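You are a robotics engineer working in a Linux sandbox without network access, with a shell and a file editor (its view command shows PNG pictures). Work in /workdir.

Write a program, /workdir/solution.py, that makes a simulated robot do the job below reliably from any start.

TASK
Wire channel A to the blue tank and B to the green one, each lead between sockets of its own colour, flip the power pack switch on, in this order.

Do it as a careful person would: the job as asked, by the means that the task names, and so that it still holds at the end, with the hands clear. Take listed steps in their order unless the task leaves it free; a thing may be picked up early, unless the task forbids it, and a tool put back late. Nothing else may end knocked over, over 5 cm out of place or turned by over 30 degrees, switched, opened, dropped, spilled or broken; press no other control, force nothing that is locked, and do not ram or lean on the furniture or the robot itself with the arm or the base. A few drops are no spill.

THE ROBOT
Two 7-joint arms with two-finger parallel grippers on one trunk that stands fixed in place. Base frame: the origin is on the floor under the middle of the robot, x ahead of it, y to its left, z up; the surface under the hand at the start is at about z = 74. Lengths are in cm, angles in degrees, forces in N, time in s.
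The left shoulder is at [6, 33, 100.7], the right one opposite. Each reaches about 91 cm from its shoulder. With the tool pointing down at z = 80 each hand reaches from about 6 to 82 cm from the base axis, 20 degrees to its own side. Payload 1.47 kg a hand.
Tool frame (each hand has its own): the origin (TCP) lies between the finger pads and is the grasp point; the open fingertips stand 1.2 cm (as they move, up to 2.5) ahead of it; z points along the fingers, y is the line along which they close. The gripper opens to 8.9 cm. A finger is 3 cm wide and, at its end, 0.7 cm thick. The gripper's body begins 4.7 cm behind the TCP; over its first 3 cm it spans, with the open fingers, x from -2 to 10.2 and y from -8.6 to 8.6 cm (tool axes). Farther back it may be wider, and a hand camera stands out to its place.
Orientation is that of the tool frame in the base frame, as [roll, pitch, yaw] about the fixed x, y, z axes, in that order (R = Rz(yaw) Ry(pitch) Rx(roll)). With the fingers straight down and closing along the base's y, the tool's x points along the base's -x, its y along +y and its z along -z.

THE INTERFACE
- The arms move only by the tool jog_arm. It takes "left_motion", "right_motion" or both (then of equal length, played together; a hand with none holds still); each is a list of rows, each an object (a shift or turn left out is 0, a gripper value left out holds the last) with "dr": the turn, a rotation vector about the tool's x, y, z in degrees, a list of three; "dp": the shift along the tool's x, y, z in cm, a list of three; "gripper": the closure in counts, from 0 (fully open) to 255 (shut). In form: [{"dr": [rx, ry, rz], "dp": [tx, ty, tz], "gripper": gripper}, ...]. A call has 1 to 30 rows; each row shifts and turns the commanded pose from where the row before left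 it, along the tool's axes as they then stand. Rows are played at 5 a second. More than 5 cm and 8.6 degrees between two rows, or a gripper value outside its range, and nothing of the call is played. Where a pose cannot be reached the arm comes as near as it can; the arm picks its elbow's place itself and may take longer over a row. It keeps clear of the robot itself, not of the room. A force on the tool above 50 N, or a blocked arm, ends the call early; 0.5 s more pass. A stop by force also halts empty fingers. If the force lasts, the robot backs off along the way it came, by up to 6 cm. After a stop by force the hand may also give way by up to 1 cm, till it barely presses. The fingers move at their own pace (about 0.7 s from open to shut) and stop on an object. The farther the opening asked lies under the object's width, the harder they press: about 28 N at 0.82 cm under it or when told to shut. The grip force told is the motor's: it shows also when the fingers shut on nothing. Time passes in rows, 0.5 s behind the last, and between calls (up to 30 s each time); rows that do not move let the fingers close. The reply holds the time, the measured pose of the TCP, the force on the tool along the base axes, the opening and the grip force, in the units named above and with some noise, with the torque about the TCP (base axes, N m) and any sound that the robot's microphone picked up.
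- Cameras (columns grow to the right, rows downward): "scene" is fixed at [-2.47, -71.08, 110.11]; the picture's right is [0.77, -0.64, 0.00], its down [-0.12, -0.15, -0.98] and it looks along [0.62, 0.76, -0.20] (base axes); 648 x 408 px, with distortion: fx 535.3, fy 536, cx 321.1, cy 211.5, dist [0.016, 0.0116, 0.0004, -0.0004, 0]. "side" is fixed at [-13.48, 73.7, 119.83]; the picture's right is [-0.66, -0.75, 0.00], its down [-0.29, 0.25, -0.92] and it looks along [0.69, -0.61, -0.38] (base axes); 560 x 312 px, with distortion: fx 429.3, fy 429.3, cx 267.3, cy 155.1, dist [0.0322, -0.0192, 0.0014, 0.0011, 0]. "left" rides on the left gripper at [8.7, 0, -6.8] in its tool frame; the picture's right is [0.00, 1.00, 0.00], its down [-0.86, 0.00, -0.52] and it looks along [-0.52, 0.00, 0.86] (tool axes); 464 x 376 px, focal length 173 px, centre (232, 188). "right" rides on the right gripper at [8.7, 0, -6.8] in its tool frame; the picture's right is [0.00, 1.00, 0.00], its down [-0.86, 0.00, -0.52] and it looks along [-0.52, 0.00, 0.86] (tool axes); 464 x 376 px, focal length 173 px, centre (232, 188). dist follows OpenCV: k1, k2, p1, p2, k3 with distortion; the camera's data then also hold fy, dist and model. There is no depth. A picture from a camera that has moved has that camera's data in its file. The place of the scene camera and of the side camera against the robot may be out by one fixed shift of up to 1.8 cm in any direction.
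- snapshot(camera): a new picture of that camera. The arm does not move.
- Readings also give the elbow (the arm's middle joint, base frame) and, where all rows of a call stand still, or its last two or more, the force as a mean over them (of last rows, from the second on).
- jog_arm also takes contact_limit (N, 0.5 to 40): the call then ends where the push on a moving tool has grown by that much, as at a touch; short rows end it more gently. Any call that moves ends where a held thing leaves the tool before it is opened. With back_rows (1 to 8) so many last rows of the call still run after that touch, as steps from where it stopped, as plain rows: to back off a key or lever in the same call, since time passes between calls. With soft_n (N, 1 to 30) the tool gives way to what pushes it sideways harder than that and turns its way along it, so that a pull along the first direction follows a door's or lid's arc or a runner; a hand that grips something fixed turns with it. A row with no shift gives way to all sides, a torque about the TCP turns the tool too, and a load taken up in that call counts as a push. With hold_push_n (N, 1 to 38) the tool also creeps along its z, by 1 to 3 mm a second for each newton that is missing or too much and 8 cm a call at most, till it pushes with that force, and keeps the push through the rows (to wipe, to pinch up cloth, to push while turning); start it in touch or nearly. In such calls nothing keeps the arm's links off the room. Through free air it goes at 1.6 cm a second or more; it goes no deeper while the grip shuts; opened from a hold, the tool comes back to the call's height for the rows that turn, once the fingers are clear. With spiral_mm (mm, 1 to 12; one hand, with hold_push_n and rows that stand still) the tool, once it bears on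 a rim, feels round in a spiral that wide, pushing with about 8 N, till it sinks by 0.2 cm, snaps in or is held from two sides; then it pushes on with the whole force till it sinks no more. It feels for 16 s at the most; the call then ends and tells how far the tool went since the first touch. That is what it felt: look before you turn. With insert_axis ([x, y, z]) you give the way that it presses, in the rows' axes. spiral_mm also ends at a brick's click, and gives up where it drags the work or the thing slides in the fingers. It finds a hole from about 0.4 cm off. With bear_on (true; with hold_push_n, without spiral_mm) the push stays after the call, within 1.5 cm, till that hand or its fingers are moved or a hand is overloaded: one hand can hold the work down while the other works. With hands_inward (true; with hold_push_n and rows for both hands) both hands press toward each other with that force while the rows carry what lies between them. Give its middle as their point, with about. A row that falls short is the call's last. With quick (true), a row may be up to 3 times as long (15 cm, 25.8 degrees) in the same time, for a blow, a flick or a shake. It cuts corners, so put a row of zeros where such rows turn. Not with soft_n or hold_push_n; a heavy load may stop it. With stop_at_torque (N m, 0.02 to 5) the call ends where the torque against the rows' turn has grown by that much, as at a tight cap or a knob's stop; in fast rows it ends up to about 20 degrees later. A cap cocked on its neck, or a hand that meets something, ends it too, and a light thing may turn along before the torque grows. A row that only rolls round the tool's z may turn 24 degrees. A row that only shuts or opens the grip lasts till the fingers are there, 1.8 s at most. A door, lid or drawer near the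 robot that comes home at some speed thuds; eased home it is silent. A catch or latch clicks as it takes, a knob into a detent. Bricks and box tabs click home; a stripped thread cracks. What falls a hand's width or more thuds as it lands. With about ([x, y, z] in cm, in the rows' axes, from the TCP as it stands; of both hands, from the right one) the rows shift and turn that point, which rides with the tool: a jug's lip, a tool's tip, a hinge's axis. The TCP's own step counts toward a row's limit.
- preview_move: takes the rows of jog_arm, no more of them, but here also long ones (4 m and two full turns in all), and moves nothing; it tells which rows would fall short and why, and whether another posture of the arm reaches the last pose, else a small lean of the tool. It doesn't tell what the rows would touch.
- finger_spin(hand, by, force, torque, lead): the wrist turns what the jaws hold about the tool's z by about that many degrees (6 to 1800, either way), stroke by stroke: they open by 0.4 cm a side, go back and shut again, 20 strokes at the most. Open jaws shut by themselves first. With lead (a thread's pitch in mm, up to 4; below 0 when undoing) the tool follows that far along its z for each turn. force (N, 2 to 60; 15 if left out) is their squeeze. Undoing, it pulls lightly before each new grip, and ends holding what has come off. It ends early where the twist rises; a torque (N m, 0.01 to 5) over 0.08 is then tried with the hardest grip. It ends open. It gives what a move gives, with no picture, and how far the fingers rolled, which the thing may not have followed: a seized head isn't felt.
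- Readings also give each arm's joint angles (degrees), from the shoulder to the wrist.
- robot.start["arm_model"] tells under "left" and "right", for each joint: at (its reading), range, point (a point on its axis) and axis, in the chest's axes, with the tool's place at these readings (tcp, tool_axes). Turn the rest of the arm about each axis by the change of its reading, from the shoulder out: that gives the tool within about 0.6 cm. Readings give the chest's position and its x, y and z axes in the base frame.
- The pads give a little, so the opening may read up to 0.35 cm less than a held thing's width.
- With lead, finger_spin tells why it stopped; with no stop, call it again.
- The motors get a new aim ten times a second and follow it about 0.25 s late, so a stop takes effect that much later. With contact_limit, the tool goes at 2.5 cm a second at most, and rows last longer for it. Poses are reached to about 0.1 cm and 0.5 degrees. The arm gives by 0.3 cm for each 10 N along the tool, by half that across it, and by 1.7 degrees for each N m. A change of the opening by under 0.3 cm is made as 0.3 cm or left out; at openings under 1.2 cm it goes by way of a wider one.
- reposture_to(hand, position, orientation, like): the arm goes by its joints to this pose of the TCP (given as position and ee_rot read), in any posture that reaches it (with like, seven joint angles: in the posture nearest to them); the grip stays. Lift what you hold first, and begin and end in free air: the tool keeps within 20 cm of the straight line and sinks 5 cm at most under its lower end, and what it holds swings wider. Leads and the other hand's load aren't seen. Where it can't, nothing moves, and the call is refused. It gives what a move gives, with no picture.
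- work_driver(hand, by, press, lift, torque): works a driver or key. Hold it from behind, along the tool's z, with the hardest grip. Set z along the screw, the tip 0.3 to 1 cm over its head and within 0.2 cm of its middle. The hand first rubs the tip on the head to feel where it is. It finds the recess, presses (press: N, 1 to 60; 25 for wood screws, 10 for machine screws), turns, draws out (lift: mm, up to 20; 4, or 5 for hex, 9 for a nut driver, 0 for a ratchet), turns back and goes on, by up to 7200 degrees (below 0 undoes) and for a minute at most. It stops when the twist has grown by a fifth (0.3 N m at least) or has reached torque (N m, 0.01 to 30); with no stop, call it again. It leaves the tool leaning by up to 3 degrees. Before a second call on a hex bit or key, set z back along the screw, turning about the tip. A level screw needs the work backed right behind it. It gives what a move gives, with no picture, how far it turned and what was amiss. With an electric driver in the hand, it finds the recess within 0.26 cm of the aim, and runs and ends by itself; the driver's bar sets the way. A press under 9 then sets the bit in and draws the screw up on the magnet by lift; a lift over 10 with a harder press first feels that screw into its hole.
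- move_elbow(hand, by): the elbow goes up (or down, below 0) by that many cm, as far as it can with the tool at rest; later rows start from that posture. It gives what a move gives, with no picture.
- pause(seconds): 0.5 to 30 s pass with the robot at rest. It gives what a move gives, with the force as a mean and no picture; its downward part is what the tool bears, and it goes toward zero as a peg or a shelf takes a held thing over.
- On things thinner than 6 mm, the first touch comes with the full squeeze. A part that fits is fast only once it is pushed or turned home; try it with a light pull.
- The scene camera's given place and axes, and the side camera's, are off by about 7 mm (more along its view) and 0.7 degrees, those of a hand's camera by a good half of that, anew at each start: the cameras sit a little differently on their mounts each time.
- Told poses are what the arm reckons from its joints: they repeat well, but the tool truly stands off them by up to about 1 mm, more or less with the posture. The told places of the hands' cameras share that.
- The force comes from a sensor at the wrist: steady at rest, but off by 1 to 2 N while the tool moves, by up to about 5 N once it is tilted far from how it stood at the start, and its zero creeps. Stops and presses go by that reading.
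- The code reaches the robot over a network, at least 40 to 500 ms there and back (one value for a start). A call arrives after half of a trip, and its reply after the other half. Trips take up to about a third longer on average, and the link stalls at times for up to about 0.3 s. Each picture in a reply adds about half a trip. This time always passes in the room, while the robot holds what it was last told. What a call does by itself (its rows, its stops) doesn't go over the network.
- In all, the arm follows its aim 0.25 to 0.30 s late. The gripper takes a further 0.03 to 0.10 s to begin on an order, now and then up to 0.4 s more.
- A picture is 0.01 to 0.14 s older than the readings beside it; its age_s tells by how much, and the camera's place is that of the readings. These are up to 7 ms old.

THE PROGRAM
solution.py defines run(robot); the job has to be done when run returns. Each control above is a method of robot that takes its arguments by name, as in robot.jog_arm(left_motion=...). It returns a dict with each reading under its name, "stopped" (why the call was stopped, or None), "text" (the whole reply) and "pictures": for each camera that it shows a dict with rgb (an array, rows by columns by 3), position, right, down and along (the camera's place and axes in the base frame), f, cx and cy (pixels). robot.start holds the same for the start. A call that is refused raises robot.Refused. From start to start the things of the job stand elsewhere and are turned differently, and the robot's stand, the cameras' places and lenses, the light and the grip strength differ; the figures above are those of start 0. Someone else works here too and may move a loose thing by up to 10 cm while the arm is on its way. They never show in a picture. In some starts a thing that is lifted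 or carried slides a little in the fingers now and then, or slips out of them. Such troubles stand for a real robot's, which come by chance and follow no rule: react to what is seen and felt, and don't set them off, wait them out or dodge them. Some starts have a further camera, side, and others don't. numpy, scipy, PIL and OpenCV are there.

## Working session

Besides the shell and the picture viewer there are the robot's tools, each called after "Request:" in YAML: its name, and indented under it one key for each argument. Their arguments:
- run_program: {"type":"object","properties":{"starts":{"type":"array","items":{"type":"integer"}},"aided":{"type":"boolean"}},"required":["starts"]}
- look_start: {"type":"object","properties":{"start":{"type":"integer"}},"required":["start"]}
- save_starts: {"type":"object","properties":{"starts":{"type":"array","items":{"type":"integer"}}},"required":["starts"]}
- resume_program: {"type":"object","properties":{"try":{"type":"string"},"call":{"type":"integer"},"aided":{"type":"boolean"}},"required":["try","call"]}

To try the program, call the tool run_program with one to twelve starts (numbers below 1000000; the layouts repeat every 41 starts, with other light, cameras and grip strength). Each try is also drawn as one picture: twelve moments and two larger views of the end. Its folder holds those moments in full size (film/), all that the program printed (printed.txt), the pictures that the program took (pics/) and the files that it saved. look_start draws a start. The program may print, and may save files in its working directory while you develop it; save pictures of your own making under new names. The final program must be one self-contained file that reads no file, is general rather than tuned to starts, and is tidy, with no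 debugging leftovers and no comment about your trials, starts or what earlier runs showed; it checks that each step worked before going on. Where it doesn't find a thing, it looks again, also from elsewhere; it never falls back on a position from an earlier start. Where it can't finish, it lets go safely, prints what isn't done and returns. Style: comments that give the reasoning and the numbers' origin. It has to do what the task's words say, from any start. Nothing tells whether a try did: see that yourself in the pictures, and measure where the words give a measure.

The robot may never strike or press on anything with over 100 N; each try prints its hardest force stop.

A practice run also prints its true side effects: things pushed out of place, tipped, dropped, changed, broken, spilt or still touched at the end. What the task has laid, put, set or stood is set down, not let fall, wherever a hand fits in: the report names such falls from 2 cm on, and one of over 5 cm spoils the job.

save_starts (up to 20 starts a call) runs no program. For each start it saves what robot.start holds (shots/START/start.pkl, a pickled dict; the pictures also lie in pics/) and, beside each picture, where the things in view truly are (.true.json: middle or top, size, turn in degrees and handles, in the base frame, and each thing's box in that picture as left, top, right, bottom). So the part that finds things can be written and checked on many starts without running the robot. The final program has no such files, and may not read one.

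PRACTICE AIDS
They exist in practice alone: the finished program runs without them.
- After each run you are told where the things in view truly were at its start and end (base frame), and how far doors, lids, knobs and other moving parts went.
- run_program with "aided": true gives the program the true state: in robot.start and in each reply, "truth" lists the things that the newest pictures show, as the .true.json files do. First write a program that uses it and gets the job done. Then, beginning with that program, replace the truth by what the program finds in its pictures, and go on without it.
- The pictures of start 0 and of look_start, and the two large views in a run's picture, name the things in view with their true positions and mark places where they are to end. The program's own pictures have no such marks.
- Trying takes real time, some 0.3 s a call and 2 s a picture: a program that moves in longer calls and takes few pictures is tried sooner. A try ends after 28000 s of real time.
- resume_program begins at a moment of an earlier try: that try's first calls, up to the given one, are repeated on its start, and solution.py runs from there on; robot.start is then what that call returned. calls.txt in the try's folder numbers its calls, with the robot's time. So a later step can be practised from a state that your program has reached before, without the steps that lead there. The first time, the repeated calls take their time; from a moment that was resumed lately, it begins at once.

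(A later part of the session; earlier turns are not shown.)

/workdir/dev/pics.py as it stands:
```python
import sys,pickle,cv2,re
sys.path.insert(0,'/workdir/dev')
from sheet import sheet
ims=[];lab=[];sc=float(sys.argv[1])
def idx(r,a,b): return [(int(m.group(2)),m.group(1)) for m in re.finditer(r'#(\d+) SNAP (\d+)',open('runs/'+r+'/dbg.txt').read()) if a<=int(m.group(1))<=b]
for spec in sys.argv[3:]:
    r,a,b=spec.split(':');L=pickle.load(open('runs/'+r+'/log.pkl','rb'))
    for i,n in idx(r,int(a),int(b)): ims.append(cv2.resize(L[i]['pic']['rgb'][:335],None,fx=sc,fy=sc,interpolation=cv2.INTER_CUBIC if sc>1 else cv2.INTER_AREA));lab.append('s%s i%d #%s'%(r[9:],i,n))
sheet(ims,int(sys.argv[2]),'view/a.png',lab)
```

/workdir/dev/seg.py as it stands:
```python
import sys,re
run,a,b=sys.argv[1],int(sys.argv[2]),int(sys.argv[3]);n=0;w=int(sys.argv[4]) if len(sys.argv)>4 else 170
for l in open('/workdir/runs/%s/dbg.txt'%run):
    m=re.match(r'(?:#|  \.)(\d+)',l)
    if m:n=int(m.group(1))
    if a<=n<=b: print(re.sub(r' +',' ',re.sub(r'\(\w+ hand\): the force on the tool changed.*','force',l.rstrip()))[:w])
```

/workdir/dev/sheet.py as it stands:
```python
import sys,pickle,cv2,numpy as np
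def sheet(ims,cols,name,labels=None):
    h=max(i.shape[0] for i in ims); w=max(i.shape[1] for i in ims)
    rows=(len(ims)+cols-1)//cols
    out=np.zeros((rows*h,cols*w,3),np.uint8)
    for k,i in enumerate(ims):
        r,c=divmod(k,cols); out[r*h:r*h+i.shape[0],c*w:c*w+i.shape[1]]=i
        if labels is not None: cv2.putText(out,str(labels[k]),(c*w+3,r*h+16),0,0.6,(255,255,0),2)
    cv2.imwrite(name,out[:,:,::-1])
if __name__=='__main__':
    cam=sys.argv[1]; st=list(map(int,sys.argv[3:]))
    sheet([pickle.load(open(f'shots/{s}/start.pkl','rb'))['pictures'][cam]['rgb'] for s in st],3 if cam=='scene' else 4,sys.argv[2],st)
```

View /workdir/view/a.png

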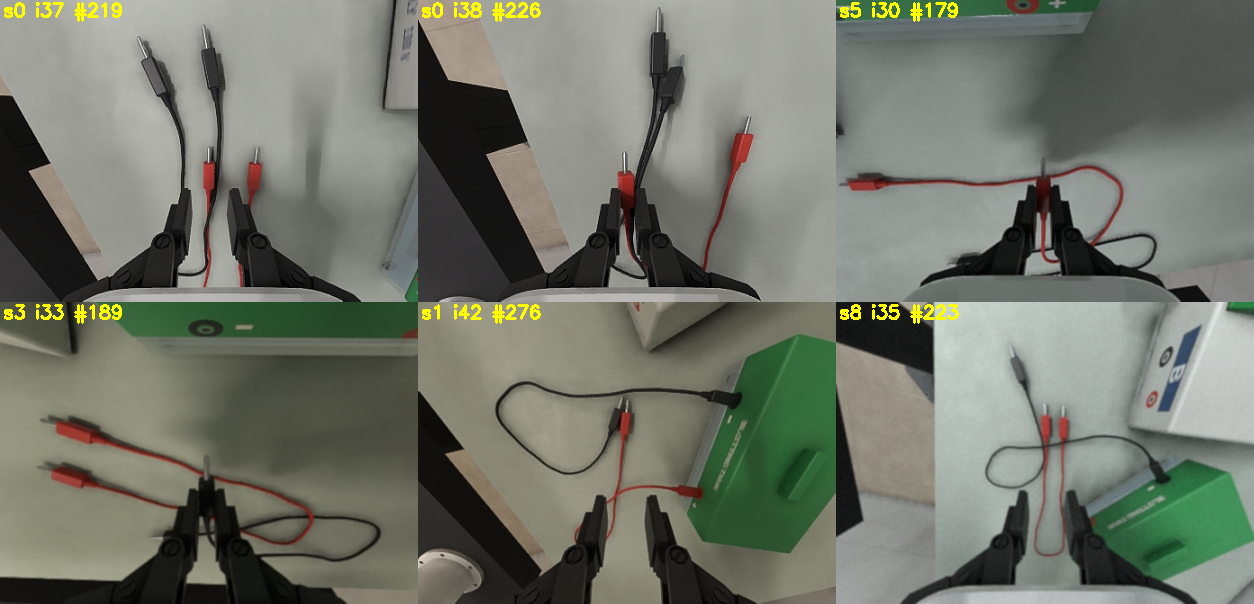

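Request:
run_program:
  starts: [9,11,12,14,15,16,18,19]
  aided: true

```text
start 9: the program ran to its end; ended at 161 s after 131 calls; force stops 0; side effects: none; picture: runs/025_start9/film.png
truly, at the start (base frame, cm): red lead middle [42.2, 34.0, 74.2]; red plug middle [37.2, 18.9, 74.6], turned 82.0 degrees; red plug middle [42.1, 18.1, 74.6], turned 84.0 degrees; black lead middle [57.2, 14.5, 74.2]; black plug middle [52.2, -0.6, 74.6], turned 84.0 degrees; black plug middle [57.1, -1.4, 74.6], turned 78.0 degrees; black lead middle [49.2, -12.2, 74.2]; black plug middle [42.7, 1.4, 74.6], turned 128.0 degrees; black plug middle [47.0, 3.9, 74.6], turned 113.0 degrees; red lead middle [68.0, -34.0, 74.2]; red plug middle [57.3, -22.3, 74.6], turned 128.0 degrees; red plug middle [61.5, -19.5, 74.6], turned 123.0 degrees; power pack switch middle [68.1, -0.5, 83.4], turned to -12.0 degrees (shut -12.0, open 12.0)
truly, at the end (base frame, cm): red lead middle [51.8, 21.2, 75.0]; red plug middle [64.9, 18.3, 78.8], turned 168.0 degrees; red plug middle [46.5, 7.8, 74.6], turned 101.0 degrees; black lead middle [57.2, 14.5, 74.2]; black plug middle [52.2, -0.6, 74.6], turned 84.0 degrees; black plug middle [57.1, -1.4, 74.6], turned 78.0 degrees; black lead middle [49.2, -12.2, 74.2]; black plug middle [42.7, 1.4, 74.6], turned 128.0 degrees; black plug middle [47.0, 3.9, 74.6], turned 64.0 degrees; red lead middle [68.0, -34.0, 74.2]; red plug middle [57.3, -22.3, 74.6], turned 128.0 degrees; red plug middle [61.5, -19.5, 74.6], turned 123.0 degrees; power pack switch middle [68.1, -0.5, 83.4], turned to -12.0 degrees (shut -12.0, open 12.0); blue blotting tank middle [68.9, 27.0, 79.3], turned -64.0 degrees
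truly, parts that move: power pack switch turns from -12 (shut) to 12 (open) degrees: -12 at the start, -12 to -12 on the way, -12 at the end
Done: finding the things
Stopped: a plug sticks half way in at blue. Not done: wiring channel A to the blue tank, wiring channel B to the green tank, switching the power pack on

start 11: the program ran to its end; ended at 735 s after 397 calls; force stops 0; side effects: none; picture: runs/025_start11/film.png
truly, at the start (base frame, cm): red lead middle [32.3, 29.6, 74.2]; red plug middle [26.3, 14.9, 74.6], turned 78.0 degrees; red plug middle [31.2, 13.8, 74.6], turned 80.0 degrees; black lead middle [37.2, 19.8, 74.2]; black plug middle [35.6, 3.6, 74.6], turned 108.0 degrees; black plug middle [40.4, 5.2, 74.6], turned 110.0 degrees; black lead middle [30.0, -10.7, 74.2]; black plug middle [25.6, 4.6, 74.6], turned 104.0 degrees; black plug middle [30.6, 5.2, 74.6], turned 91.0 degrees; red lead middle [44.9, -5.9, 74.2]; red plug middle [45.6, 9.9, 74.6], turned 83.0 degrees; red plug middle [50.5, 9.0, 74.6], turned 78.0 degrees; power pack switch middle [58.1, 5.8, 83.4], turned to -12.0 degrees (shut -12.0, open 12.0); green blotting tank middle [61.6, -22.8, 79.3], turned -98.0 degrees; power pack middle [64.7, 6.6, 78.6], turned -83.0 degrees
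truly, at the end (base frame, cm): red lead middle [44.6, 19.4, 76.2]; red plug middle [60.3, 25.0, 78.8], turned -164.0 degrees; red plug middle [54.3, 8.3, 78.8], turned 129.0 degrees; black lead middle [43.6, 23.9, 76.2]; black plug middle [56.8, 36.4, 78.8], turned -160.0 degrees; black plug middle [53.8, 12.4, 78.8], turned 122.0 degrees; black lead middle [41.9, -8.7, 76.1]; black plug middle [55.3, -15.8, 78.8], turned -37.0 degrees; black plug middle [55.0, 2.5, 78.8], turned 68.0 degrees; red lead middle [40.9, -12.1, 76.2]; red plug middle [55.5, -1.7, 78.8], turned 30.0 degrees; red plug middle [53.6, -27.6, 78.8], turned -74.0 degrees; power pack switch middle [58.2, 5.8, 83.4], turned to 12.0 degrees (shut -12.0, open 12.0); blue blotting tank middle [65.5, 32.8, 79.3], turned -73.0 degrees; green blotting tank middle [61.6, -22.8, 79.3], turned -98.0 degrees
truly, parts that move: power pack switch turns from -12 (shut) to 12 (open) degrees: -12 at the start, -12 to 12 on the way, 12 at the end
Done: finding the things
Done: wiring channel A to the blue tank
Done: wiring channel B to the green tank
Done: switching the power pack on

start 12: the program ran to its end; ended at 571 s after 303 calls; force stops 0; side effects: none; picture: runs/025_start12/film.png
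truly, at the start (base frame, cm): red lead middle [43.4, 10.6, 74.2]; red plug middle [36.8, -3.9, 74.6], turned 76.0 degrees; red plug middle [41.6, -5.2, 74.6], turned 78.0 degrees; black lead middle [53.5, 16.2, 74.2]; black plug middle [47.2, 1.7, 74.6], turned 79.0 degrees; black plug middle [52.0, 0.4, 74.6], turned 73.0 degrees; black lead middle [34.2, -41.3, 74.1]; black plug middle [39.2, -26.3, 74.6], turned -14.0 degrees; black plug middle [43.6, -28.6, 74.6], turned -11.0 degrees; red lead middle [54.6, -33.3, 74.2]; red plug middle [52.7, -17.6, 74.6], turned 93.0 degrees; red plug middle [57.7, -17.8, 74.6], turned 87.0 degrees; power pack switch middle [64.1, -9.8, 83.4], turned to -12.0 degrees (shut -12.0, open 12.0); blue blotting tank middle [63.8, 16.9, 79.3], turned -77.0 degrees
truly, at the end (base frame, cm): red lead middle [45.5, -0.5, 76.1]; red plug middle [58.2, 9.4, 78.8], turned 135.0 degrees; red plug middle [60.3, -7.2, 78.8], turned 147.0 degrees; black lead middle [53.9, 15.7, 75.6]; black plug middle [55.4, 21.1, 78.8], turned 130.0 degrees; black plug middle [59.9, -3.1, 78.8], turned 104.0 degrees; black lead middle [52.8, -25.0, 76.1]; black plug middle [70.0, -28.0, 78.8], turned -4.0 degrees; black plug middle [60.9, -13.0, 78.8], turned 50.0 degrees; red lead middle [54.9, -31.8, 76.0]; red plug middle [70.9, -40.0, 78.8], turned 0.0 degrees; red plug middle [61.3, -17.2, 78.8], turned 40.0 degrees; power pack switch middle [64.2, -9.8, 83.4], turned to 12.0 degrees (shut -12.0, open 12.0); blue blotting tank middle [63.9, 16.9, 79.3], turned -76.0 degrees
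truly, parts that move: power pack switch turns from -12 (shut) to 12 (open) degrees: -12 at the start, -12 to 12 on the way, 12 at the end
Done: finding the things
Done: wiring channel A to the blue tank
Done: wiring channel B to the green tank
Done: switching the power pack on

start 14: the program ran to its end; ended at 508 s after 333 calls; force stops 0; side effects: none; picture: runs/025_start14/film.png
truly, at the start (base frame, cm): red lead middle [46.5, 20.0, 74.2]; red plug middle [43.3, 4.4, 74.6], turned 89.0 degrees; red plug middle [48.3, 4.2, 74.6], turned 91.0 degrees; black lead middle [55.6, 25.5, 74.2]; black plug middle [52.5, 10.0, 74.6], turned 91.0 degrees; black plug middle [57.5, 9.8, 74.6], turned 87.0 degrees; black lead middle [47.2, -21.3, 74.2]; black plug middle [38.7, -7.9, 74.6], turned 120.0 degrees; black plug middle [43.3, -5.9, 74.6], turned 107.0 degrees; red lead middle [60.0, -25.0, 74.2]; red plug middle [51.1, -11.9, 74.6], turned 120.0 degrees; red plug middle [55.6, -9.8, 74.6], turned 113.0 degrees; power pack switch middle [67.2, 5.4, 83.4], turned to -12.0 degrees (shut -12.0, open 12.0)
truly, at the end (base frame, cm): red lead middle [47.5, 15.4, 76.1]; red plug middle [57.0, 25.3, 78.8], turned -139.0 degrees; red plug middle [64.0, 8.6, 78.8], turned 135.0 degrees; black lead middle [57.2, 31.7, 75.5]; black plug middle [59.3, 37.1, 78.8], turned 125.0 degrees; black plug middle [64.4, 12.8, 78.8], turned 144.0 degrees; black lead middle [48.5, -4.5, 76.1]; black plug middle [60.8, -14.8, 78.8], turned 54.0 degrees; black plug middle [63.4, 2.8, 78.8], turned 57.0 degrees; red lead middle [57.9, -20.6, 75.6]; red plug middle [59.2, -26.7, 78.8], turned 76.0 degrees; red plug middle [63.0, -1.4, 78.8], turned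 61.0 degrees; power pack switch middle [67.3, 5.4, 83.4], turned to 12.0 degrees (shut -12.0, open 12.0); blue blotting tank middle [65.3, 29.8, 79.3], turned -101.0 degrees; green blotting tank middle [67.2, -21.7, 79.3], turned -97.0 degrees
truly, parts that move: power pack switch turns from -12 (shut) to 12 (open) degrees: -12 at the start, -12 to 12 on the way, 12 at the end
Done: finding the things
Done: wiring channel A to the blue tank
Done: wiring channel B to the green tank
Done: switching the power pack on

start 15: the program ran to its end; ended at 584 s after 341 calls; force stops 0; side effects: none; picture: runs/025_start15/film.png
truly, at the start (base frame, cm): red lead middle [39.5, 20.3, 74.3]; red plug middle [29.0, 8.2, 74.6], turned -56.0 degrees; red plug middle [33.5, 5.7, 74.6], turned 58.0 degrees; black lead middle [37.0, 23.0, 74.4]; black plug middle [40.5, 5.7, 74.6], turned -73.0 degrees; black plug middle [40.3, 10.6, 74.6], turned -91.0 degrees; black lead middle [34.2, -24.6, 74.2]; black plug middle [27.8, -10.1, 74.6], turned 112.0 degrees; black plug middle [32.7, -8.9, 74.6], turned 98.0 degrees; red lead middle [52.1, -31.7, 74.2]; red plug middle [43.7, -18.3, 74.6], turned 118.0 degrees; red plug middle [48.3, -16.3, 74.6], turned 113.0 degrees; power pack switch middle [52.1, 0.5, 83.4], turned to -12.0 degrees (shut -12.0, open 12.0); blue blotting tank middle [54.8, 26.1, 79.3], turned -69.0 degrees; power pack middle [58.8, 0.3, 78.6], turned -92.0 degrees
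truly, at the end (base frame, cm): red lead middle [36.1, 12.2, 76.1]; red plug middle [50.2, 17.9, 78.8], turned 163.0 degrees; red plug middle [48.8, 3.5, 78.8], turned 160.0 degrees; black lead middle [34.5, 17.2, 76.0]; black plug middle [45.9, 29.1, 78.8], turned -131.0 degrees; black plug middle [48.9, 7.7, 78.8], turned 162.0 degrees; black lead middle [39.1, -13.5, 76.3]; black plug middle [54.9, -17.9, 78.8], turned 33.0 degrees; black plug middle [48.6, -2.3, 78.8], turned 44.0 degrees; red lead middle [40.4, -20.1, 75.9]; red plug middle [56.0, -29.9, 78.8], turned 56.0 degrees; red plug middle [48.4, -6.5, 78.8], turned -11.0 degrees; power pack switch middle [52.3, 0.5, 83.4], turned to 12.0 degrees (shut -12.0, open 12.0); blue blotting tank middle [54.8, 26.1, 79.3], turned -69.0 degrees; green blotting tank middle [62.6, -23.2, 79.3], turned -85.0 degrees
truly, parts that move: power pack switch turns from -12 (shut) to 12 (open) degrees: -12 at the start, -12 to 12 on the way, 12 at the end
Done: finding the things
Done: wiring channel A to the blue tank
Done: wiring channel B to the green tank
Done: switching the power pack on

start 16: the program ran to its end; ended at 302 s after 159 calls; force stops 0; side effects: none; picture: runs/025_start16/film.png
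truly, at the start (base frame, cm): red lead middle [41.6, 12.9, 74.2]; red plug middle [36.5, -2.7, 74.6], turned 71.0 degrees; red plug middle [41.8, -2.5, 74.6], turned 87.0 degrees; black lead middle [48.6, 15.7, 74.3]; black plug middle [46.1, 0.7, 74.6], turned 46.0 degrees; black plug middle [50.9, -0.6, 74.6], turned 69.0 degrees; black lead middle [42.9, -37.7, 74.3]; black plug middle [35.1, -23.9, 74.6], turned -66.0 degrees; black plug middle [40.1, -22.0, 74.6], turned 128.0 degrees; red lead middle [41.6, -27.5, 74.3]; red plug middle [39.1, -12.2, 74.6], turned 32.0 degrees; red plug middle [42.4, -11.8, 74.6], turned 69.0 degrees; power pack switch middle [57.6, -4.5, 83.4], turned to -12.0 degrees (shut -12.0, open 12.0); blue blotting tank middle [56.7, 22.4, 79.3], turned -90.0 degrees; power pack middle [64.3, -4.5, 78.6], turned -89.0 degrees; green blotting tank middle [64.3, -29.3, 79.3], turned -77.0 degrees
truly, at the end (base frame, cm): red lead middle [41.8, 17.5, 75.1]; red plug middle [49.5, 16.3, 78.8], turned 131.0 degrees; red plug middle [41.9, -1.8, 74.6], turned 85.0 degrees; black lead middle [48.1, 23.1, 75.0]; black plug middle [49.5, 28.3, 78.8], turned 151.0 degrees; black plug middle [52.7, -0.4, 74.6], turned 65.0 degrees; black lead middle [42.9, -37.7, 74.3]; black plug middle [35.1, -23.9, 74.6], turned -66.0 degrees; black plug middle [40.1, -22.0, 74.6], turned 128.0 degrees; red lead middle [41.6, -27.5, 74.3]; red plug middle [39.1, -12.2, 74.6], turned 32.0 degrees; red plug middle [42.4, -11.8, 74.6], turned 69.0 degrees; power pack switch middle [57.8, -4.5, 83.4], turned to -12.0 degrees (shut -12.0, open 12.0); blue blotting tank middle [56.7, 22.4, 79.3], turned -90.0 degrees; green blotting tank middle [64.3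, -29.3, 79.3], turned -77.0 degrees
truly, parts that move: power pack switch turns from -12 (shut) to 12 (open) degrees: -12 at the start, -12 to -12 on the way, -12 at the end
Done: finding the things
Stopped: the black plug would not go home at A. Not done: wiring channel A to the blue tank, wiring channel B to the green tank, switching the power pack on

start 18: the program ran to its end; ended at 629 s after 369 calls; force stops 0; side effects: none; picture: runs/025_start18/film.png
truly, at the start (base frame, cm): red lead middle [44.4, 23.3, 74.2]; red plug middle [38.8, 8.4, 74.6], turned 80.0 degrees; red plug middle [43.7, 7.5, 74.6], turned 82.0 degrees; black lead middle [52.4, 28.0, 74.2]; black plug middle [48.0, 12.8, 74.6], turned 87.0 degrees; black plug middle [53.0, 12.2, 74.6], turned 81.0 degrees; black lead middle [53.1, -22.8, 74.4]; black plug middle [40.1, -11.1, 74.6], turned 141.0 degrees; black plug middle [46.5, -10.6, 74.6], turned -40.0 degrees; red lead middle [56.3, -12.1, 74.2]; red plug middle [55.4, 3.7, 74.6], turned 88.0 degrees; red plug middle [60.3, 3.2, 74.6], turned 77.0 degrees; power pack switch middle [66.3, -0.8, 83.4], turned to -12.0 degrees (shut -12.0, open 12.0)
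truly, at the end (base frame, cm): red lead middle [50.8, 13.0, 76.1]; red plug middle [65.4, 17.5, 78.8], turned 134.0 degrees; red plug middle [62.9, 2.3, 78.8], turned -147.0 degrees; black lead middle [51.9, 18.9, 76.2]; black plug middle [65.9, 29.5, 78.8], turned -108.0 degrees; black plug middle [63.1, 6.5, 78.8], turned 139.0 degrees; black lead middle [54.2, -18.0, 76.5]; black plug middle [64.1, -21.0, 78.8], turned 52.0 degrees; black plug middle [62.7, -3.6, 78.8], turned 105.0 degrees; red lead middle [56.0, -21.1, 76.3]; red plug middle [62.5, -7.7, 78.8], turned -7.0 degrees; red plug middle [62.2, -32.8, 78.8], turned 75.0 degrees; power pack switch middle [66.4, -0.8, 83.4], turned to 12.0 degrees (shut -12.0, open 12.0); green blotting tank middle [70.3, -28.0, 79.3], turned -99.0 degrees
truly, parts that move: power pack switch turns from -12 (shut) to 12 (open) degrees: -12 at the start, -12 to 12 on the way, 12 at the end
Done: finding the things
Done: wiring channel A to the blue tank
Done: wiring channel B to the green tank
Done: switching the power pack on

start 19: the program ran to its end; ended at 705 s after 353 calls; force stops 0; side effects: none; picture: runs/025_start19/film.png
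truly, at the start (base frame, cm): red lead middle [36.6, 17.5, 74.2]; red plug middle [34.9, 1.7, 74.6], turned 94.0 degrees; red plug middle [39.9, 2.0, 74.6], turned 96.0 degrees; black lead middle [58.4, 16.5, 74.2]; black plug middle [48.7, 4.0, 74.6], turned 65.0 degrees; black plug middle [53.0, 1.6, 74.6], turned 59.0 degrees; black lead middle [38.9, -26.7, 74.3]; black plug middle [37.0, -10.7, 74.6], turned 93.0 degrees; black plug middle [41.6, -11.3, 74.6], turned -64.0 degrees; red lead middle [45.3, -22.9, 74.3]; red plug middle [48.0, -7.3, 74.6], turned 28.0 degrees; red plug middle [52.9, -8.9, 74.6], turned 88.0 degrees; power pack switch middle [69.9, -0.4, 83.4], turned to -12.0 degrees (shut -12.0, open 12.0)
truly, at the end (base frame, cm): red lead middle [49.7, 6.8, 76.1]; red plug middle [59.2, 18.1, 78.8], turned 147.0 degrees; red plug middle [66.5, 2.6, 78.8], turned 129.0 degrees; black lead middle [59.1, 22.1, 75.3]; black plug middle [56.9, 29.9, 78.8], turned -66.0 degrees; black plug middle [66.7, 6.8, 78.8], turned 93.0 degrees; black lead middle [50.6, -12.0, 75.9]; black plug middle [59.7, -18.4, 78.8], turned 38.0 degrees; black plug middle [66.3, -3.2, 78.8], turned 4.0 degrees; red lead middle [44.0, -19.9, 75.1]; red plug middle [56.0, -29.8, 78.8], turned 42.0 degrees; red plug middle [58.0, -16.4, 74.7], turned -168.0 degrees; power pack switch middle [69.9, -0.4, 83.4], turned to -12.0 degrees (shut -12.0, open 12.0); green blotting tank middle [64.8, -26.3, 79.3], turned -108.0 degrees; blue blotting tank middle [65.2, 25.4, 79.3], turned -79.0 degrees
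truly, parts that move: power pack switch turns from -12 (shut) to 12 (open) degrees: -12 at the start, -12 to -12 on the way, -12 at the end
Done: finding the things
Done: wiring channel A to the blue tank
Stopped: the red plug would not go home at B. Not done: wiring channel B to the green tank, switching the power pack on
```

```bash
cd /workdir && python dev/sum.py 025 | sed -E 's/\[p[^]]* ok\]/OK/g' | cut -c1-420
```

```text
025_start11 t 735/1068 
 #19  BLUE BLACK: T s-0.38 set_down#32 T s-0.24 OK 
 #69  BLUE RED: T s0.10 OK 
 #102  t(l-16,t0,z74.7) set_down#113 <#114 set_down/carry stopped in row 5 (left> t(l-1,t-0,z74.4) set_down#127 A BLACK: T s-0.08 OK 
 #165  T set_down#176 A RED: T s0.08 OK 
 #222  GREEN RED: T s0.08 OK 
 #254  GREEN BLACK: T s0.16 OK 
 #288  B RED: t(l-0,t-0,z74.2) set_down#299 T s0.10 OK 
 #338  B BLACK: T s-0.02 OK 0.64  6.22 84.24  7.28  0.18 25.1 ] F [ 0.1 -1.2  3.1] click
   Done: switching the power pack on
025_start12 t 570/739 
 #11  BLUE BLACK: T s0.06 OK 
 #43  BLUE RED: T s0.08 OK 
 #76  A RED: T s0.20 OK 
 #111  A BLACK: T s0.10 OK 
 #151  GREEN RED: T s0.06 OK 
 #183  GREEN BLACK: T s-0.12 OK 
 #217  B BLACK: T s0.00 OK 
 #250  B RED: T s0.06 OK 6.53 -9.65 84.23  5.43  0.27 25.4 ] F [ 0.6 -0.5  5.1] click
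   Done: switching the power pack on
025_start14 t 508/716 
 #11  BLUE BLACK: T s-0.06 OK 
 #43  BLUE RED: T s0.10 OK 
 #76  A BLACK: T s-0.06 OK 
 #110  A RED: T s0.08 OK 
 #150  T set_down#160 GREEN RED: T s0.02 OK 
 #198  t(l0,t-0,z74.1) set_down#209 GREEN BLACK: T s0.10 OK 
 #246  B BLACK: T s0.02 OK 
 #280  B RED: T s0.04 OK 9.68  5.09 84.22 -5.61  0.18 25.3 ] F [ 1.2 -0.2  2.2] click
   Done: switching the power pack on
025_start15 t 584/876 
 #19  BLUE BLACK: T s-0.26 OK 
 #50  T set_down#61 BLUE RED: T s0.14 OK 
 #99  A RED: T s0.18 OK 
 #133  A BLACK: T s-0.22 OK 
 #173  GREEN RED: T s0.08 OK 
 #206  T set_down#217 GREEN BLACK: T s0.10 OK 
 #256  B BLACK: T s0.06 OK 
 #289  B RED: T s0.10 OK 4.73  0.16 84.28 -2.06  0.09 25.4 ] F [-0.1 -0.5  1.7] click
   Done: switching the power pack on
025_start16 t 302/331 
 #11  BLUE BLACK: T s-0.08 OK 
 #43  BLUE RED: T s0.08 OK 
 #77  A BLACK: <#88 take/grip stopped in row 1 (left> take- drag_out#92 <#96 take/drag_out stopped in row 3 (left> take- drag_out#99 <#103 take/drag_out stopped in row 3 (left> take- drag_out#106 <#110 take/drag_out stopped in row 3 (left> take- drag_out#113 <#117 take/drag_out stopped in row 3 (left> take- drag_out#120 <#124 take/drag_out stopped in row 3 (left> take- drag_out#127 <#131 take/drag_out stopped in row 
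   Stopped: the black plug would not go home at A. Not done: wiring channel A to the blue tank, wiring channel B to the green tank, switching the power pack on
025_start18 t 629/916 
 #11  BLUE BLACK: T s0.00 OK 
 #43  BLUE RED: T s0.10 OK 
 #76  drag_out#79 <#85 drag_out/nudge/nudge stopped in row 11 (lef> take- drag_out#90 <#96 drag_out/nudge/nudge stopped in row 10 (lef> take- T set_down#109 A BLACK: T s-0.08 OK 
 #147  t(l-16,t0,z74.7) set_down#158 A RED: T s0.16 OK 
 #202  GREEN BLACK: T s0.02 OK 
 #234  T set_down#245 GREEN RED: T s0.10 OK 
 #283  B RED: T s0.10 OK 
 #316  B BLACK: T s0.00 OK  [68.78 -0.9  84.27 -2.14 -0.09 25.3 ] F [0.7 0.2 1.9] click
   Done: switching the power pack on
025_start19 t 704/956 
 #11  BLUE BLACK: T s0.08 OK 
 #44  BLUE RED: T s0.14 OK 
 #77  A BLACK: T s0.02 OK 
 #109  A RED: T s0.12 OK 
 #148  GREEN RED: T s0.16 OK 
 #181  GREEN BLACK: T s0.14 OK 
 #215  T set_down#226 B BLACK: T s0.02 OK 
 #268  B RED: <#277 take stopped in row 1 (righ> <#278 take/nudge/nudge stopped in row 3 (righ> take- <#290 take/nudge/nudge stopped in row 8 (righ> take- drag_out#295 <#299 take/drag_out stopped in row 3 (righ> take- drag_out#302 <#306 take/drag_out stopped in row 3 (righ> take- drag_out#309 <#313 take/drag_out stopped in row 3 (righ> take- take- drag_out#323 <#327 take/drag_out stopped in row 3 (righ> take- drag_ou
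   Stopped: the red plug would not go home at B. Not done: wiring channel B to the green tank, switching the power pack on
025_start9 t 161/262 
 #11  BLUE RED: T s0.08 [p6 r5 t9.2 d1.55 F18,4,7 M1,-1] [p6 r7 t10.1 d2.03 F23,4,10 M24,13] [p6 r9 t8.8 d2.78 F16,-0,9 M43,34] STUCK [p6 r5 t8.4 d1.51 F10,-2,-1 M36,-0] [p6 r9 t5.8 d2.37 F15,0,7 M9,30] [p6 r10 t4.8 d3.10 F14,-2,4 M16,54] STUCK [p6 r4 t5.1 d1.51 F9,-2,-1 M22,2] [p6 r8 t1.8 d2.21 F16,-0,8 M31,56] [p6 r11 t2.1 d3.07 F19,1,7 M32,46] STUCK <#126 let_go stopped in row 1 (left>
   Stopped: a plug sticks half way in at blue. Not done: wiring channel A to the blue tank, wiring channel B to the green tank, switching the power pack on
```

```bash
cd /workdir && python dev/seg.py 025_start9 20 52 170; echo; python dev/seg.py 025_start16 78 97 190 | grep -v observe; grep -n "^3[5-9] \|^40 " runs/025_start9/calls.txt | cut -c1-300; head -c 600 runs/025_start9/calls.txt
```

```text
 .20 [ 37.39 19.63 74.4 -98.87 -0.39 10.1 ] F [ 0. -0.1 0.3]
#21 t42/79 jog l plug_in/take/grip [37.44, 20.07, 76.85] [-180.0, -10.4, -98.8] F [-0.1, 0.0, 0.2] op 1.2 [ 51 1 -30 156 28 24 -104]
== take -> <grip [ 37.37 19.62 74.39 -98.8 0. 10.4 ] 3.0 True [0.23 0. 2.33]>
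== plan_approach [<grip [ 37.37 19.62 74.39 -98.8 0. 10.4 ] 3.0 True [0.23 0. 2.33]> <blue red [64.03 24.86 32.05]>] -> [[-7.3 0. 0.5] 0]
== plan_route [<grip [ 37.37 19.62 74.39 -98.8 0. 10.4 ] 3.0 True [0.23 0. 2.33]> [ 37.37 19.62 74.39 -98.8 0. 10.4 ] [58.15 14.1 79.11 32.05 0. 10. ]] -> [[ 37.37 19.62 
#22 t54/104 jog l plug_in/aim/carry/move [57.79, 13.75, 81.46] [-179.8, -9.9, 31.7] F [-0.4, -0.3, -0.8] op 1.2 [ 59 30 -38 114 16 38 45]
#23 SNAP 8 left fill/plug_in/aim
 true in hand [ 0.45 -0.01 2.37] 89
== align [<blue red [64.07 24.84 31.65]>] -> True
== slide_in_hand [<grip [ 37.37 19.62 74.39 -98.8 0. 10.4 ] 3.0 True [0.23 0. 2.33]>] -> 0.08
#24 t58/113 jog l fill/plug_in/aim/move [63.31, 17.3, 81.61] [-179.8, -9.9, 31.6] F [-0.4, -0.5, -0.7] op 1.2 [ 49 36 -36 104 18 41 38]
>> run []
#25 t59/115 jog l find_hole/move [63.21, 17.29, 81.04] [-179.8, -9.9, 31.7] F [-0.4, -0.3, -0.5] op 1.2 [ 49 36 -35 104 19 40 38]
 .26 [63.9 17.68 78.62 31.63 0.2 9.9 ] F [-0.4 -0.7 -0.7]
 .27 enter pin [-0.12 -0.02 0.1 ] F [ 0.1 0.3 -0.2] M [-5. 1. -2.] [31.6 0.1 9.9] g 28.2 in 0.22 [0 0]
 .28 enter pin [ 0.05 -0.01 0.03] F [-0.1 0.4 -0.5] M [-3. 2. -3.] [31.7 0.2 9.8] g 28.2 in 0.22 [0 0]
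 .29 enter pin [ 0.25 -0.01 -0.03] F [ 1. 0.1 -1. ] M [-0. 2. -1.] [31.7 0.2 10.1] g 27.9 in 0.22 [0 0]
 .30 enter pin [ 0.31 0.01 -0.04] F [-3.5 1.7 0.7] M [-8. 1. -4.] [31.8 0.3 10.1] g 27.7 in 0.22 [0 0]
 .31 enter pin [ 0.43 0.01 -0.04] F [-6.3 2.7 2. ] M [-5. 1. -3.] [31.8 0.3 10. ] g 27.9 in 0.22 [0 0]
 .32 enter pin [ 0.65 0.02 -0.01] F [-5.9 1.5 1.5] M [-5. 0. -3.] [31.6 0.2 10. ] g 28.4 in 0.22 [0 0]
 .33 enter pin [ 0.85 0. -0.03] F [-5.8 1.4 1.6] M [-4. 1. -1.] [31.6 0.2 10. ] g 28.1 in 0.22 [0 0]
 .34 centre pin [ 0.85 0.01 -0.02] F [-5.1 1.3 2.4] M [-5. 4. -3.] [31.6 0.3 9.3] g 28.1 in 0.00 [1 0]
 .35 centre pin [ 0.86 0.01 -0.04] F [-8.2 2. 6.6] M [-2. 2. -2.] [31.5 0.2 8. ] g 27.6 in 0.00 [1 0]
 .36 centre pin [ 0.86 0.01 -0.05] F [-5. -0.2 1.3] M [-5. -5. -0.] [31.5 0.1 7.5] g 28.3 in 0.00 [1 0]
 .37 centre pin [ 0.86 0.01 -0.1 ] F [-5.2 -0.1 1.1] M [ -6. -38. 3.] [31.5 0. 6.6] g 27.7 in 0.00 [1 0]
 .38 centre pin [ 0.9 0.01 -0.08] F [-5.5 0.3 2.3] M [-7. 2. -1.] [31.6 -0.1 9.2] g 28.1 in 0.00 [-3.2 -0. ]
 .39 push pin [ 1.55 -0.07 -0.06] F [-17.6 3.8 6.8] M [-6. 1. -1.] [31.5 0.2 8.6] g 27.7 in 1.46 [0 0]
 .40 push pin [ 1.69 -0.08 -0.07] F [-3.7 -2.9 0.3] M [-4. 4. 2.] [31.4 -0.3 9.2] g 28.1 in -0.63 [0 0] snap
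 .41 centre pin [ 1.69 -0.11 -0.08] F [-5.2 -0.6 1.8] M [-8. -0. -6.] [32.5 0. 9.1] g 28.2 in 0.00 [0 1]
 .42 centre pin [ 1.69 -0.12 -0.08] F [-4.3 -2.2 1.3] M [ 1. 1. -4.] [33.2 -0.4 9.3] g 28.0 in 0.00 [0 1]
 .43 centre pin [ 1.69 -0.14 -0.05] F [-5.1 -0.2 2. ] M [ -6. 3. -21.] [34.2 0. 9.2] g 28.2 in 0.00 [0 1]
 .44 centre pin [ 1.71 -0.06 -0.08] F [-5.2 -0.4 3. ] M [4. 7. 5.] [32.1 0. 9.5] g 28.0 in 0.00 [-0. -2.6]
 .45 centre pin [ 1.72 -0.06 -0.1 ] F [-5.5 0. 3. ] M [-5. -2. -3.] [32.3 -0.2 8.4] g 27.9 in 0.00 [1 0]
 .46 centre pin [ 1.72 -0.06 -0.11] F [-6.1 0.6 3. ] M [ -2. -27. -1.] [32.1 0.2 7.8] g 28.0 in 0.00 [1 0]
 .47 centre pin [ 1.73 -0.05 -0.06] F [-5.2 0.1 1.7] M [-0. 2. -2.] [32.1 -0.1 10.1] g 27.4 in 0.00 [-2.8 -0. ]
 .48 push pin [ 2.03 -0.2 -0.16] F [-22.7 4.5 10. ] M [-6. 24. 13.] [32.3 0.1 9.1] g 28.2 in 1.33 [0 0]
 .49 push pin [ 2.02 -0.18 -0.15] F [-7.5 -2.5 3.7] M [-2. 26. 18.] [32.1 -0.4 9.8] g 27.7 in -0.82 [0 0]
 .50 centre pin [ 2.02 -0.18 -0.14] F [-8. -1. 4.5] M [-3. 18. -2.] [32.7 -0.1 9.9] g 27.9 in 0.00 [0 1]
 .51 centre pin [ 2.02 -0.2 -0.14] F [-8.5 0.5 4.8] M [ -4. 22. -19.] [33.6 -0.2 9.9] g 28.3 in 0.00 [0 1]
 .52 centre pin [ 2. -0.21 -0.14] F [-8.6 1.1 4.8] M [ 2. 27. -22.] [34.5 0.1 9.8] g 27.9 in 0.00 [0 1]

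#78 SNAP 13 left fill/plug_in/check
== is_seated [<blue red [50.62 22.37 0.15]>] -> True
== fill -> None
== plan_order [[[<black [50.88 -0.32] -92> <A black [55.22 -4.63 0.64]>] [<red [41.92 -2. ] -99> <A red [55.22 -4.63 0.64]>]]] -> [[<black [50.88 -0.32] -92> <A black [55.22 -4.63 0.64]>] [<
>> make_way [[[<black [50.88 -0.32] -92> <A black [55.22 -4.63 0.64]>] [<red [41.92 -2. ] -99> <A red [55.22 -4.63 0.64]>]]]
== make_way -> None
>> fill [<black [50.88 -0.32] -92> <A black [55.22 -4.63 0.64]>]
>> take [<black [50.88 -0.32] -92>]
#79 t132/212 jog l plug_in/take/grip [39.2, 16.3, 89.86] [-179.8, -10.0, 0.3] F [0.1, -0.2, -0.2] op 3.0 [ 42 -20 -13 151 -15 41 40]
#80 t135/213 jog l take/find_plug/travel/move [51.07, 5.07, 90.11] [-180.0, -10.2, -92.1] F [0.0, -0.6, -0.3] op 3.0 [ 52 14 -25 114 19 51 -76]
== plan_grip [<black [51.1 -0.23] -89> 1] -> <grip [ 51.1 0.02 74.75 -88.75 21. 0. ] 2.0 False None>
#82 t138/216 jog l take/travel/move [50.19, 0.1, 89.88] [-158.8, -0.2, -88.7] F [0.4, 0.2, -0.4] op 3.0 [ 69 12 -30 122 -15 32 -37]
#83 t139/217 jog l plug_in/take/move [50.18, -0.11, 82.04] [-158.8, 0.1, -88.7] F [0.0, 0.1, 0.1] op 3.0 [ 66 22 -27 124 -13 21 -35]
== plan_grip [<black [50.87 -0.48] -91> 2] -> <grip [ 50.87 -0.23 74.75 -90.52 21. 0. ] 2.0 False None>
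#85 t141/220 jog l plug_in/take/grip [50.17, -0.01, 82.04] [-158.9, 0.1, -88.7] F [0.1, 0.1, -0.1] op 2.01 [ 68 22 -29 124 -11 21 -37]
#86 t143/221 jog l plug_in/take/move [49.98, -0.24, 79.55] [-159.2, 0.0, -90.6] F [-0.1, -0.2, -0.1] op 2.01 [ 66 25 -26 125 -10 17 -39]
 .87 [ 50.91 -0.23 74.77 -90.6 20.8 -0. ] F [ 0.2 0.1 -0.3]
#88 t146/224 jog l plug_in/take/grip [50.08, -0.33, 77.14] [-159.2, 0.0, -90.6] F [0.0, 0.1, -0.1] op 0.0 [ 64 29 -25 124 -9 14 -38] stopped in row 1 (left hand): the held thing left the too
#89 t147/225 jog l plug_in/take/grip [50.06, -0.33, 77.12] [-159.2, 0.0, -90.6] F [0.1, 0.0, -0.2] op 2.01 [ 64 29 -25 124 -9 14 -38]
== take -> None
>> take [<black [50.87 -0.48] -91>]
#90 t153/228 jog l take/rise/move [50.03, -0.32, 89.95] [-159.2, -0.1, -90.6] F [0.1, 0.0, -0.4] op 2.01 [ 67 12 -27 122 -15 33 -39]
#91 t154/228 jog l plug_in/take/grip [50.05, -0.34, 89.82] [-159.2, -0.1, -90.6] F [0.1, 0.0, -0.2] op 3.0 [ 67 12 -27 122 -14 32 -39]
#92 t155/229 jog l take/find_plug/travel/move [50.92, 4.97, 89.95] [-179.8, -9.9, -90.4] F [0.0, 0.1, -0.1] op 3.0 [ 50 13 -22 115 18 50 -73]
== plan_grip [<black [52.86 -0.05] -78> 1] -> None
>> drag_out [<black [52.86 -0.05] -78>]
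#94 t158/232 jog l take/drag_out/grip [50.9, 5.03, 90.01] [-179.8, -10.0, -90.4] F [0.0, -0.2, -0.2] op 0.0 [ 50 13 -22 115 18 50 -73]
#95 t159/233 jog l drag_out/travel/move [52.88, -0.11, 89.93] [180.0, 0.1, -78.4] F [0.0, 0.1, 0.1] op 0.0 [ 57 25 -25 97 12 60 -51]
#96 t164/236 jog l take/drag_out/move [52.86, -0.04, 80.59] [-179.9, 0.0, -78.4] F [-0.4, 0.2, 0.2] op 0.0 [ 54 33 -21 102 15 48 -53] stopped in row 3 force
== drag_out -> None
== take -> None
>> take [<black [52.86 -0.05] -78>]
#97 t168/239 jog l take/rise/move [52.91, 0.01, 90.05] [180.0, 0.0, -78.4] F [0.4, -0.1, -0.4] op 0.0 [ 54 25 -23 97 11 60 -50]
35:35 67.4 s jog_arm
36:36 68.3 s jog_arm
37:37 69.2 s jog_arm
38:38 70.1 s jog_arm
39:39 70.9 s jog_arm
40:40 71.8 s jog_arm
1 0.1 s snapshot
2 0.8 s snapshot
3 3.5 s jog_arm
4 3.6 s snapshot
5 5.1 s jog_arm
6 5.2 s snapshot
7 15.9 s jog_arm
8 16.0 s snapshot
9 18.7 s jog_arm
10 18.8 s snapshot
11 29.5 s jog_arm
12 30.8 s jog_arm
13 32.3 s jog_arm
14 32.4 s snapshot
15 34.2 s jog_arm
16 35.5 s jog_arm
17 35.6 s snapshot
18 37.0 s jog_arm
19 38.7 s jog_arm
20 40.7 s jog_arm
21 41.8 s jog_arm
22 54.0 s jog_arm
23 54.1 s snapshot
24 57.9 s jog_arm
25 58.8 s jog_arm
26 59.6 s jog_arm
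27 60.5 s jog_arm
28 61.4 s jog_arm
29 62.2 s jog_arm
30 63.1 s jog_arm
31 64.0 s jog_arm
32 64.8 s jog_arm
33 65.7 s jog_arm
34 66.6 s jo
```

```bash
cd /workdir && python dev/pics.py 0.9 3 025_start16:78:93 025_start19:268:296 025_start18:78:82
```

```text
(no output)
```

View /workdir/view/a.png

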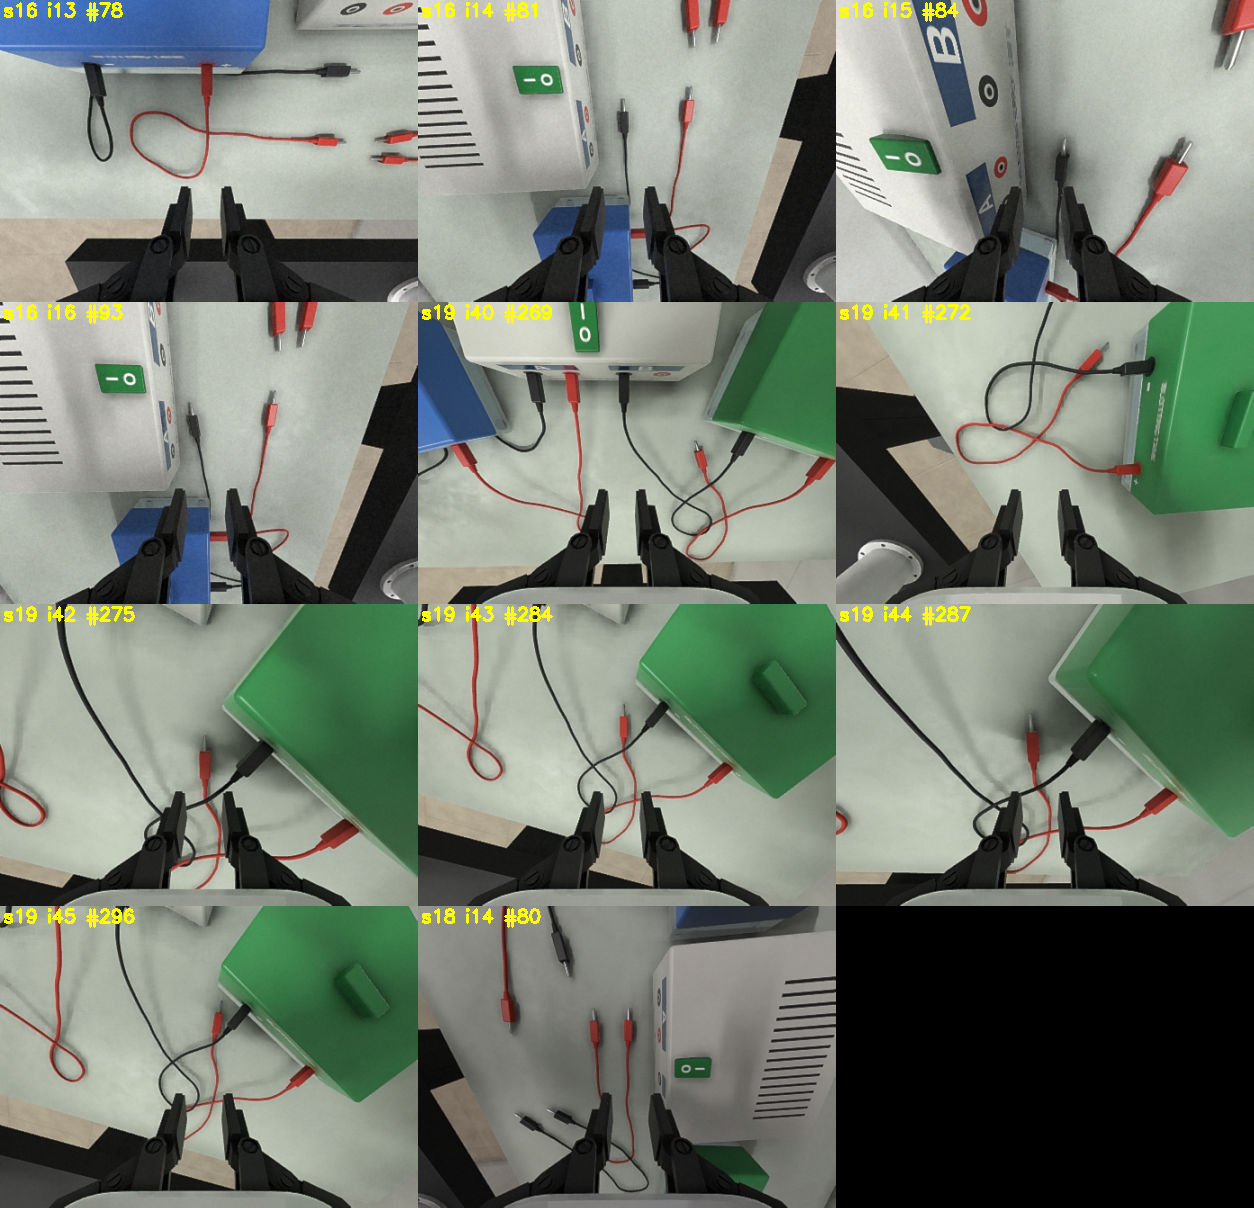

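```bash
cd /workdir && python dev/seg.py 025_start19 215 232 170 | grep -E "free_spot|take \[|take ->"; python dev/seg.py 025_start19 270 300 175 | grep -vE "observe|travel|rise"; python dev/pics.py 0.7 4 025_start19:219:240 025_start19:246:247
```

```text
>> take [<red [52.57 -9.59] 71>]
== take -> <grip [ 51.83 -11.38 74.4 64.75 0.3 9.9 ] 3.0 True [0.24 0. 2.33]>
== free_spot [<red [ 51.97 -11.22] 65> [ 51.92 -11.19 74.6 ] 64.75 [[<black [41.11 -8.94] 112> <B black [67.58 -0.4 -1.94]>] [<red [ 51.97 -11.22] 65> <B red [67.58 -0.4 
== free_spot [<red [ 51.97 -11.22] 65> [ 37.92 -16.19 74.6 ] 64.75 [[<black [41.26 -8.49] 91> <B black [67.58 -0.4 -1.94]>] [<red [ 51.97 -11.22] 65> <B red [67.58 -0.4 -
== free_spot [<red [ 51.97 -11.22] 65> [ 45.92 -18.19 74.6 ] 64.75 [[<black [ 41.83 -11.29] 89> <B black [67.58 -0.4 -1.94]>] [<red [ 51.97 -11.22] 65> <B red [67.58 -0.4
== free_spot [<red [ 51.97 -11.22] 65> [ 45.92 -20.19 74.6 ] 64.75 [[<black [ 41.93 -12.25] 92> <B black [67.58 -0.4 -1.94]>] [<red [ 51.97 -11.22] 65> <B red [67.58 -0.4
#270 t524/775 jog r plug_in/take/grip [56.13, -2.89, 89.97] [-179.9, -9.9, -1.6] F [-0.3, 0.0, -0.4] op 3.0 [ 159 -39 -114 102 -48 61 64]
== plan_grip [<red [ 56.17 -15.24] 22> 1] -> <grip [ 54.5 -15.9 74.68 21.56 0. 10. ] 3.0 False None>
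#274 t532/781 jog r plug_in/take/move [54.08, -16.06, 82.15] [179.8, -10.3, 21.7] F [-0.2, -0.5, -0.4] op 3.0 [ 132 -40 -109 124 -58 45 37]
== plan_grip [<red [ 56.07 -15.32] 21> 2] -> <grip [ 54.4 -15.97 74.68 21.28 0. 10. ] 3.0 False None>
#276 t535/783 jog r plug_in/take/grip [54.07, -16.05, 82.15] [179.8, -10.3, 21.7] F [-0.4, -0.4, -0.5] op 3.0 [ 132 -40 -109 124 -58 45 37]
#277 t537/787 jog r plug_in/take/move [54.02, -16.02, 80.74] [179.7, -10.6, 21.6] F [-1.7, -1.0, 3.7] op 3.0 [ 133 -41 -111 125 -60 43 38] stopped in row 1 force
#278 t538/790 jog r take/nudge/nudge [54.02, -16.0, 80.72] [179.8, -10.7, 21.6] F [-2.2, -0.8, 4.3] op 3.0 [ 133 -41 -111 125 -60 43 39] stopped in row 3 force
 .278 [ 54.45 -15.84 78.26 21.56 -0.2 10.7 ] F [-2.2 -0.8 4.3]
#279 t540/794 jog r plug_in/take/grip [53.96, -16.13, 80.52] [179.9, -10.2, 21.6] F [-0.9, 0.3, -0.3] op 0.0 [ 133 -42 -111 124 -60 43 38]
#280 t541/797 jog r plug_in/take/grip [53.92, -16.06, 80.51] [-180.0, -10.1, 21.6] F [-2.3, 1.0, -0.4] op 3.0 [ 133 -42 -111 124 -60 43 38]
== take -> None
>> take [<red [ 56.07 -15.32] 21>]
#282 t547/802 jog r plug_in/take/grip [53.97, -16.16, 89.94] [179.9, -10.2, 21.6] F [-0.4, 0.2, -0.4] op 3.0 [122 -36 -95 122 -48 53 31]
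== plan_grip [<red [ 56.26 -15.22] 21> 1] -> <grip [ 53.27 -16.35 74.72 20.8 -10. 0. ] 2.0 False None>
#286 t552/806 jog r plug_in/take/move [53.1, -15.91, 82.11] [170.2, -0.3, 20.5] F [-0.1, -0.2, 0.1] op 3.0 [ 144 -39 -113 116 -54 61 39]
== plan_grip [<red [ 56.09 -15.3 ] 21> 2] -> <grip [ 54.41 -15.95 74.68 21.43 0. 10. ] 2.0 False None>
#288 t555/809 jog r plug_in/take/grip [53.11, -15.92, 82.13] [170.2, -0.3, 20.5] F [-0.1, -0.1, 0.0] op 2.01 [ 144 -39 -113 117 -54 61 39]
#289 t557/811 jog r plug_in/take/move [53.97, -16.07, 80.01] [179.9, -10.3, 21.4] F [-3.3, -1.1, 5.0] op 1.98 [ 134 -42 -112 124 -61 43 39]
#290 t560/818 jog r take/nudge/nudge [54.1, -16.04, 78.1] [179.8, -10.4, 21.7] F [0.0, 0.5, 2.2] op 2.01 [ 136 -44 -116 124 -64 41 41] stopped in row 8 force
 .290 [ 54.52 -15.88 75.64 21.66 -0.2 10.4 ] F [0. 0.5 2.2]
#291 t561/822 jog r plug_in/take/grip [54.06, -16.16, 78.05] [179.8, -9.9, 21.6] F [0.7, -0.7, 2.0] op 0.0 [ 136 -44 -116 124 -64 42 40]
#292 t563/826 jog r plug_in/take/grip [54.01, -16.1, 78.0] [179.8, -9.9, 21.7] F [-0.8, 0.5, 0.5] op 2.01 [ 136 -44 -116 124 -64 42 40]
== take -> None
>> take [<red [ 56.09 -15.3 ] 21>]
#294 t570/834 jog r plug_in/take/grip [53.99, -16.11, 89.95] [179.8, -9.9, 21.6] F [-0.3, 0.1, -0.4] op 3.0 [123 -36 -95 122 -48 54 31]
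== plan_grip [<red [ 57.62 -16.53] 12> 1] -> None
>> drag_out [<red [ 57.62 -16.53] 12>]
#297 t574/838 jog r take/drag_out/grip [51.1, -17.29, 89.97] [-179.7, -10.0, 21.5] F [-0.4, 0.0, -0.4] op 0.0 [113 -35 -88 128 -47 52 31]
#299 t581/843 jog r take/drag_out/move [57.62, -16.45, 80.98] [179.8, -0.1, 11.8] F [-0.8, 1.1, 2.1] op 0.0 [ 144 -47 -116 108 -50 59 38] stopped in row 3 force
== drag_out -> None
== take -> None
>> take [<red [ 57.62 -16.53] 12>]
```

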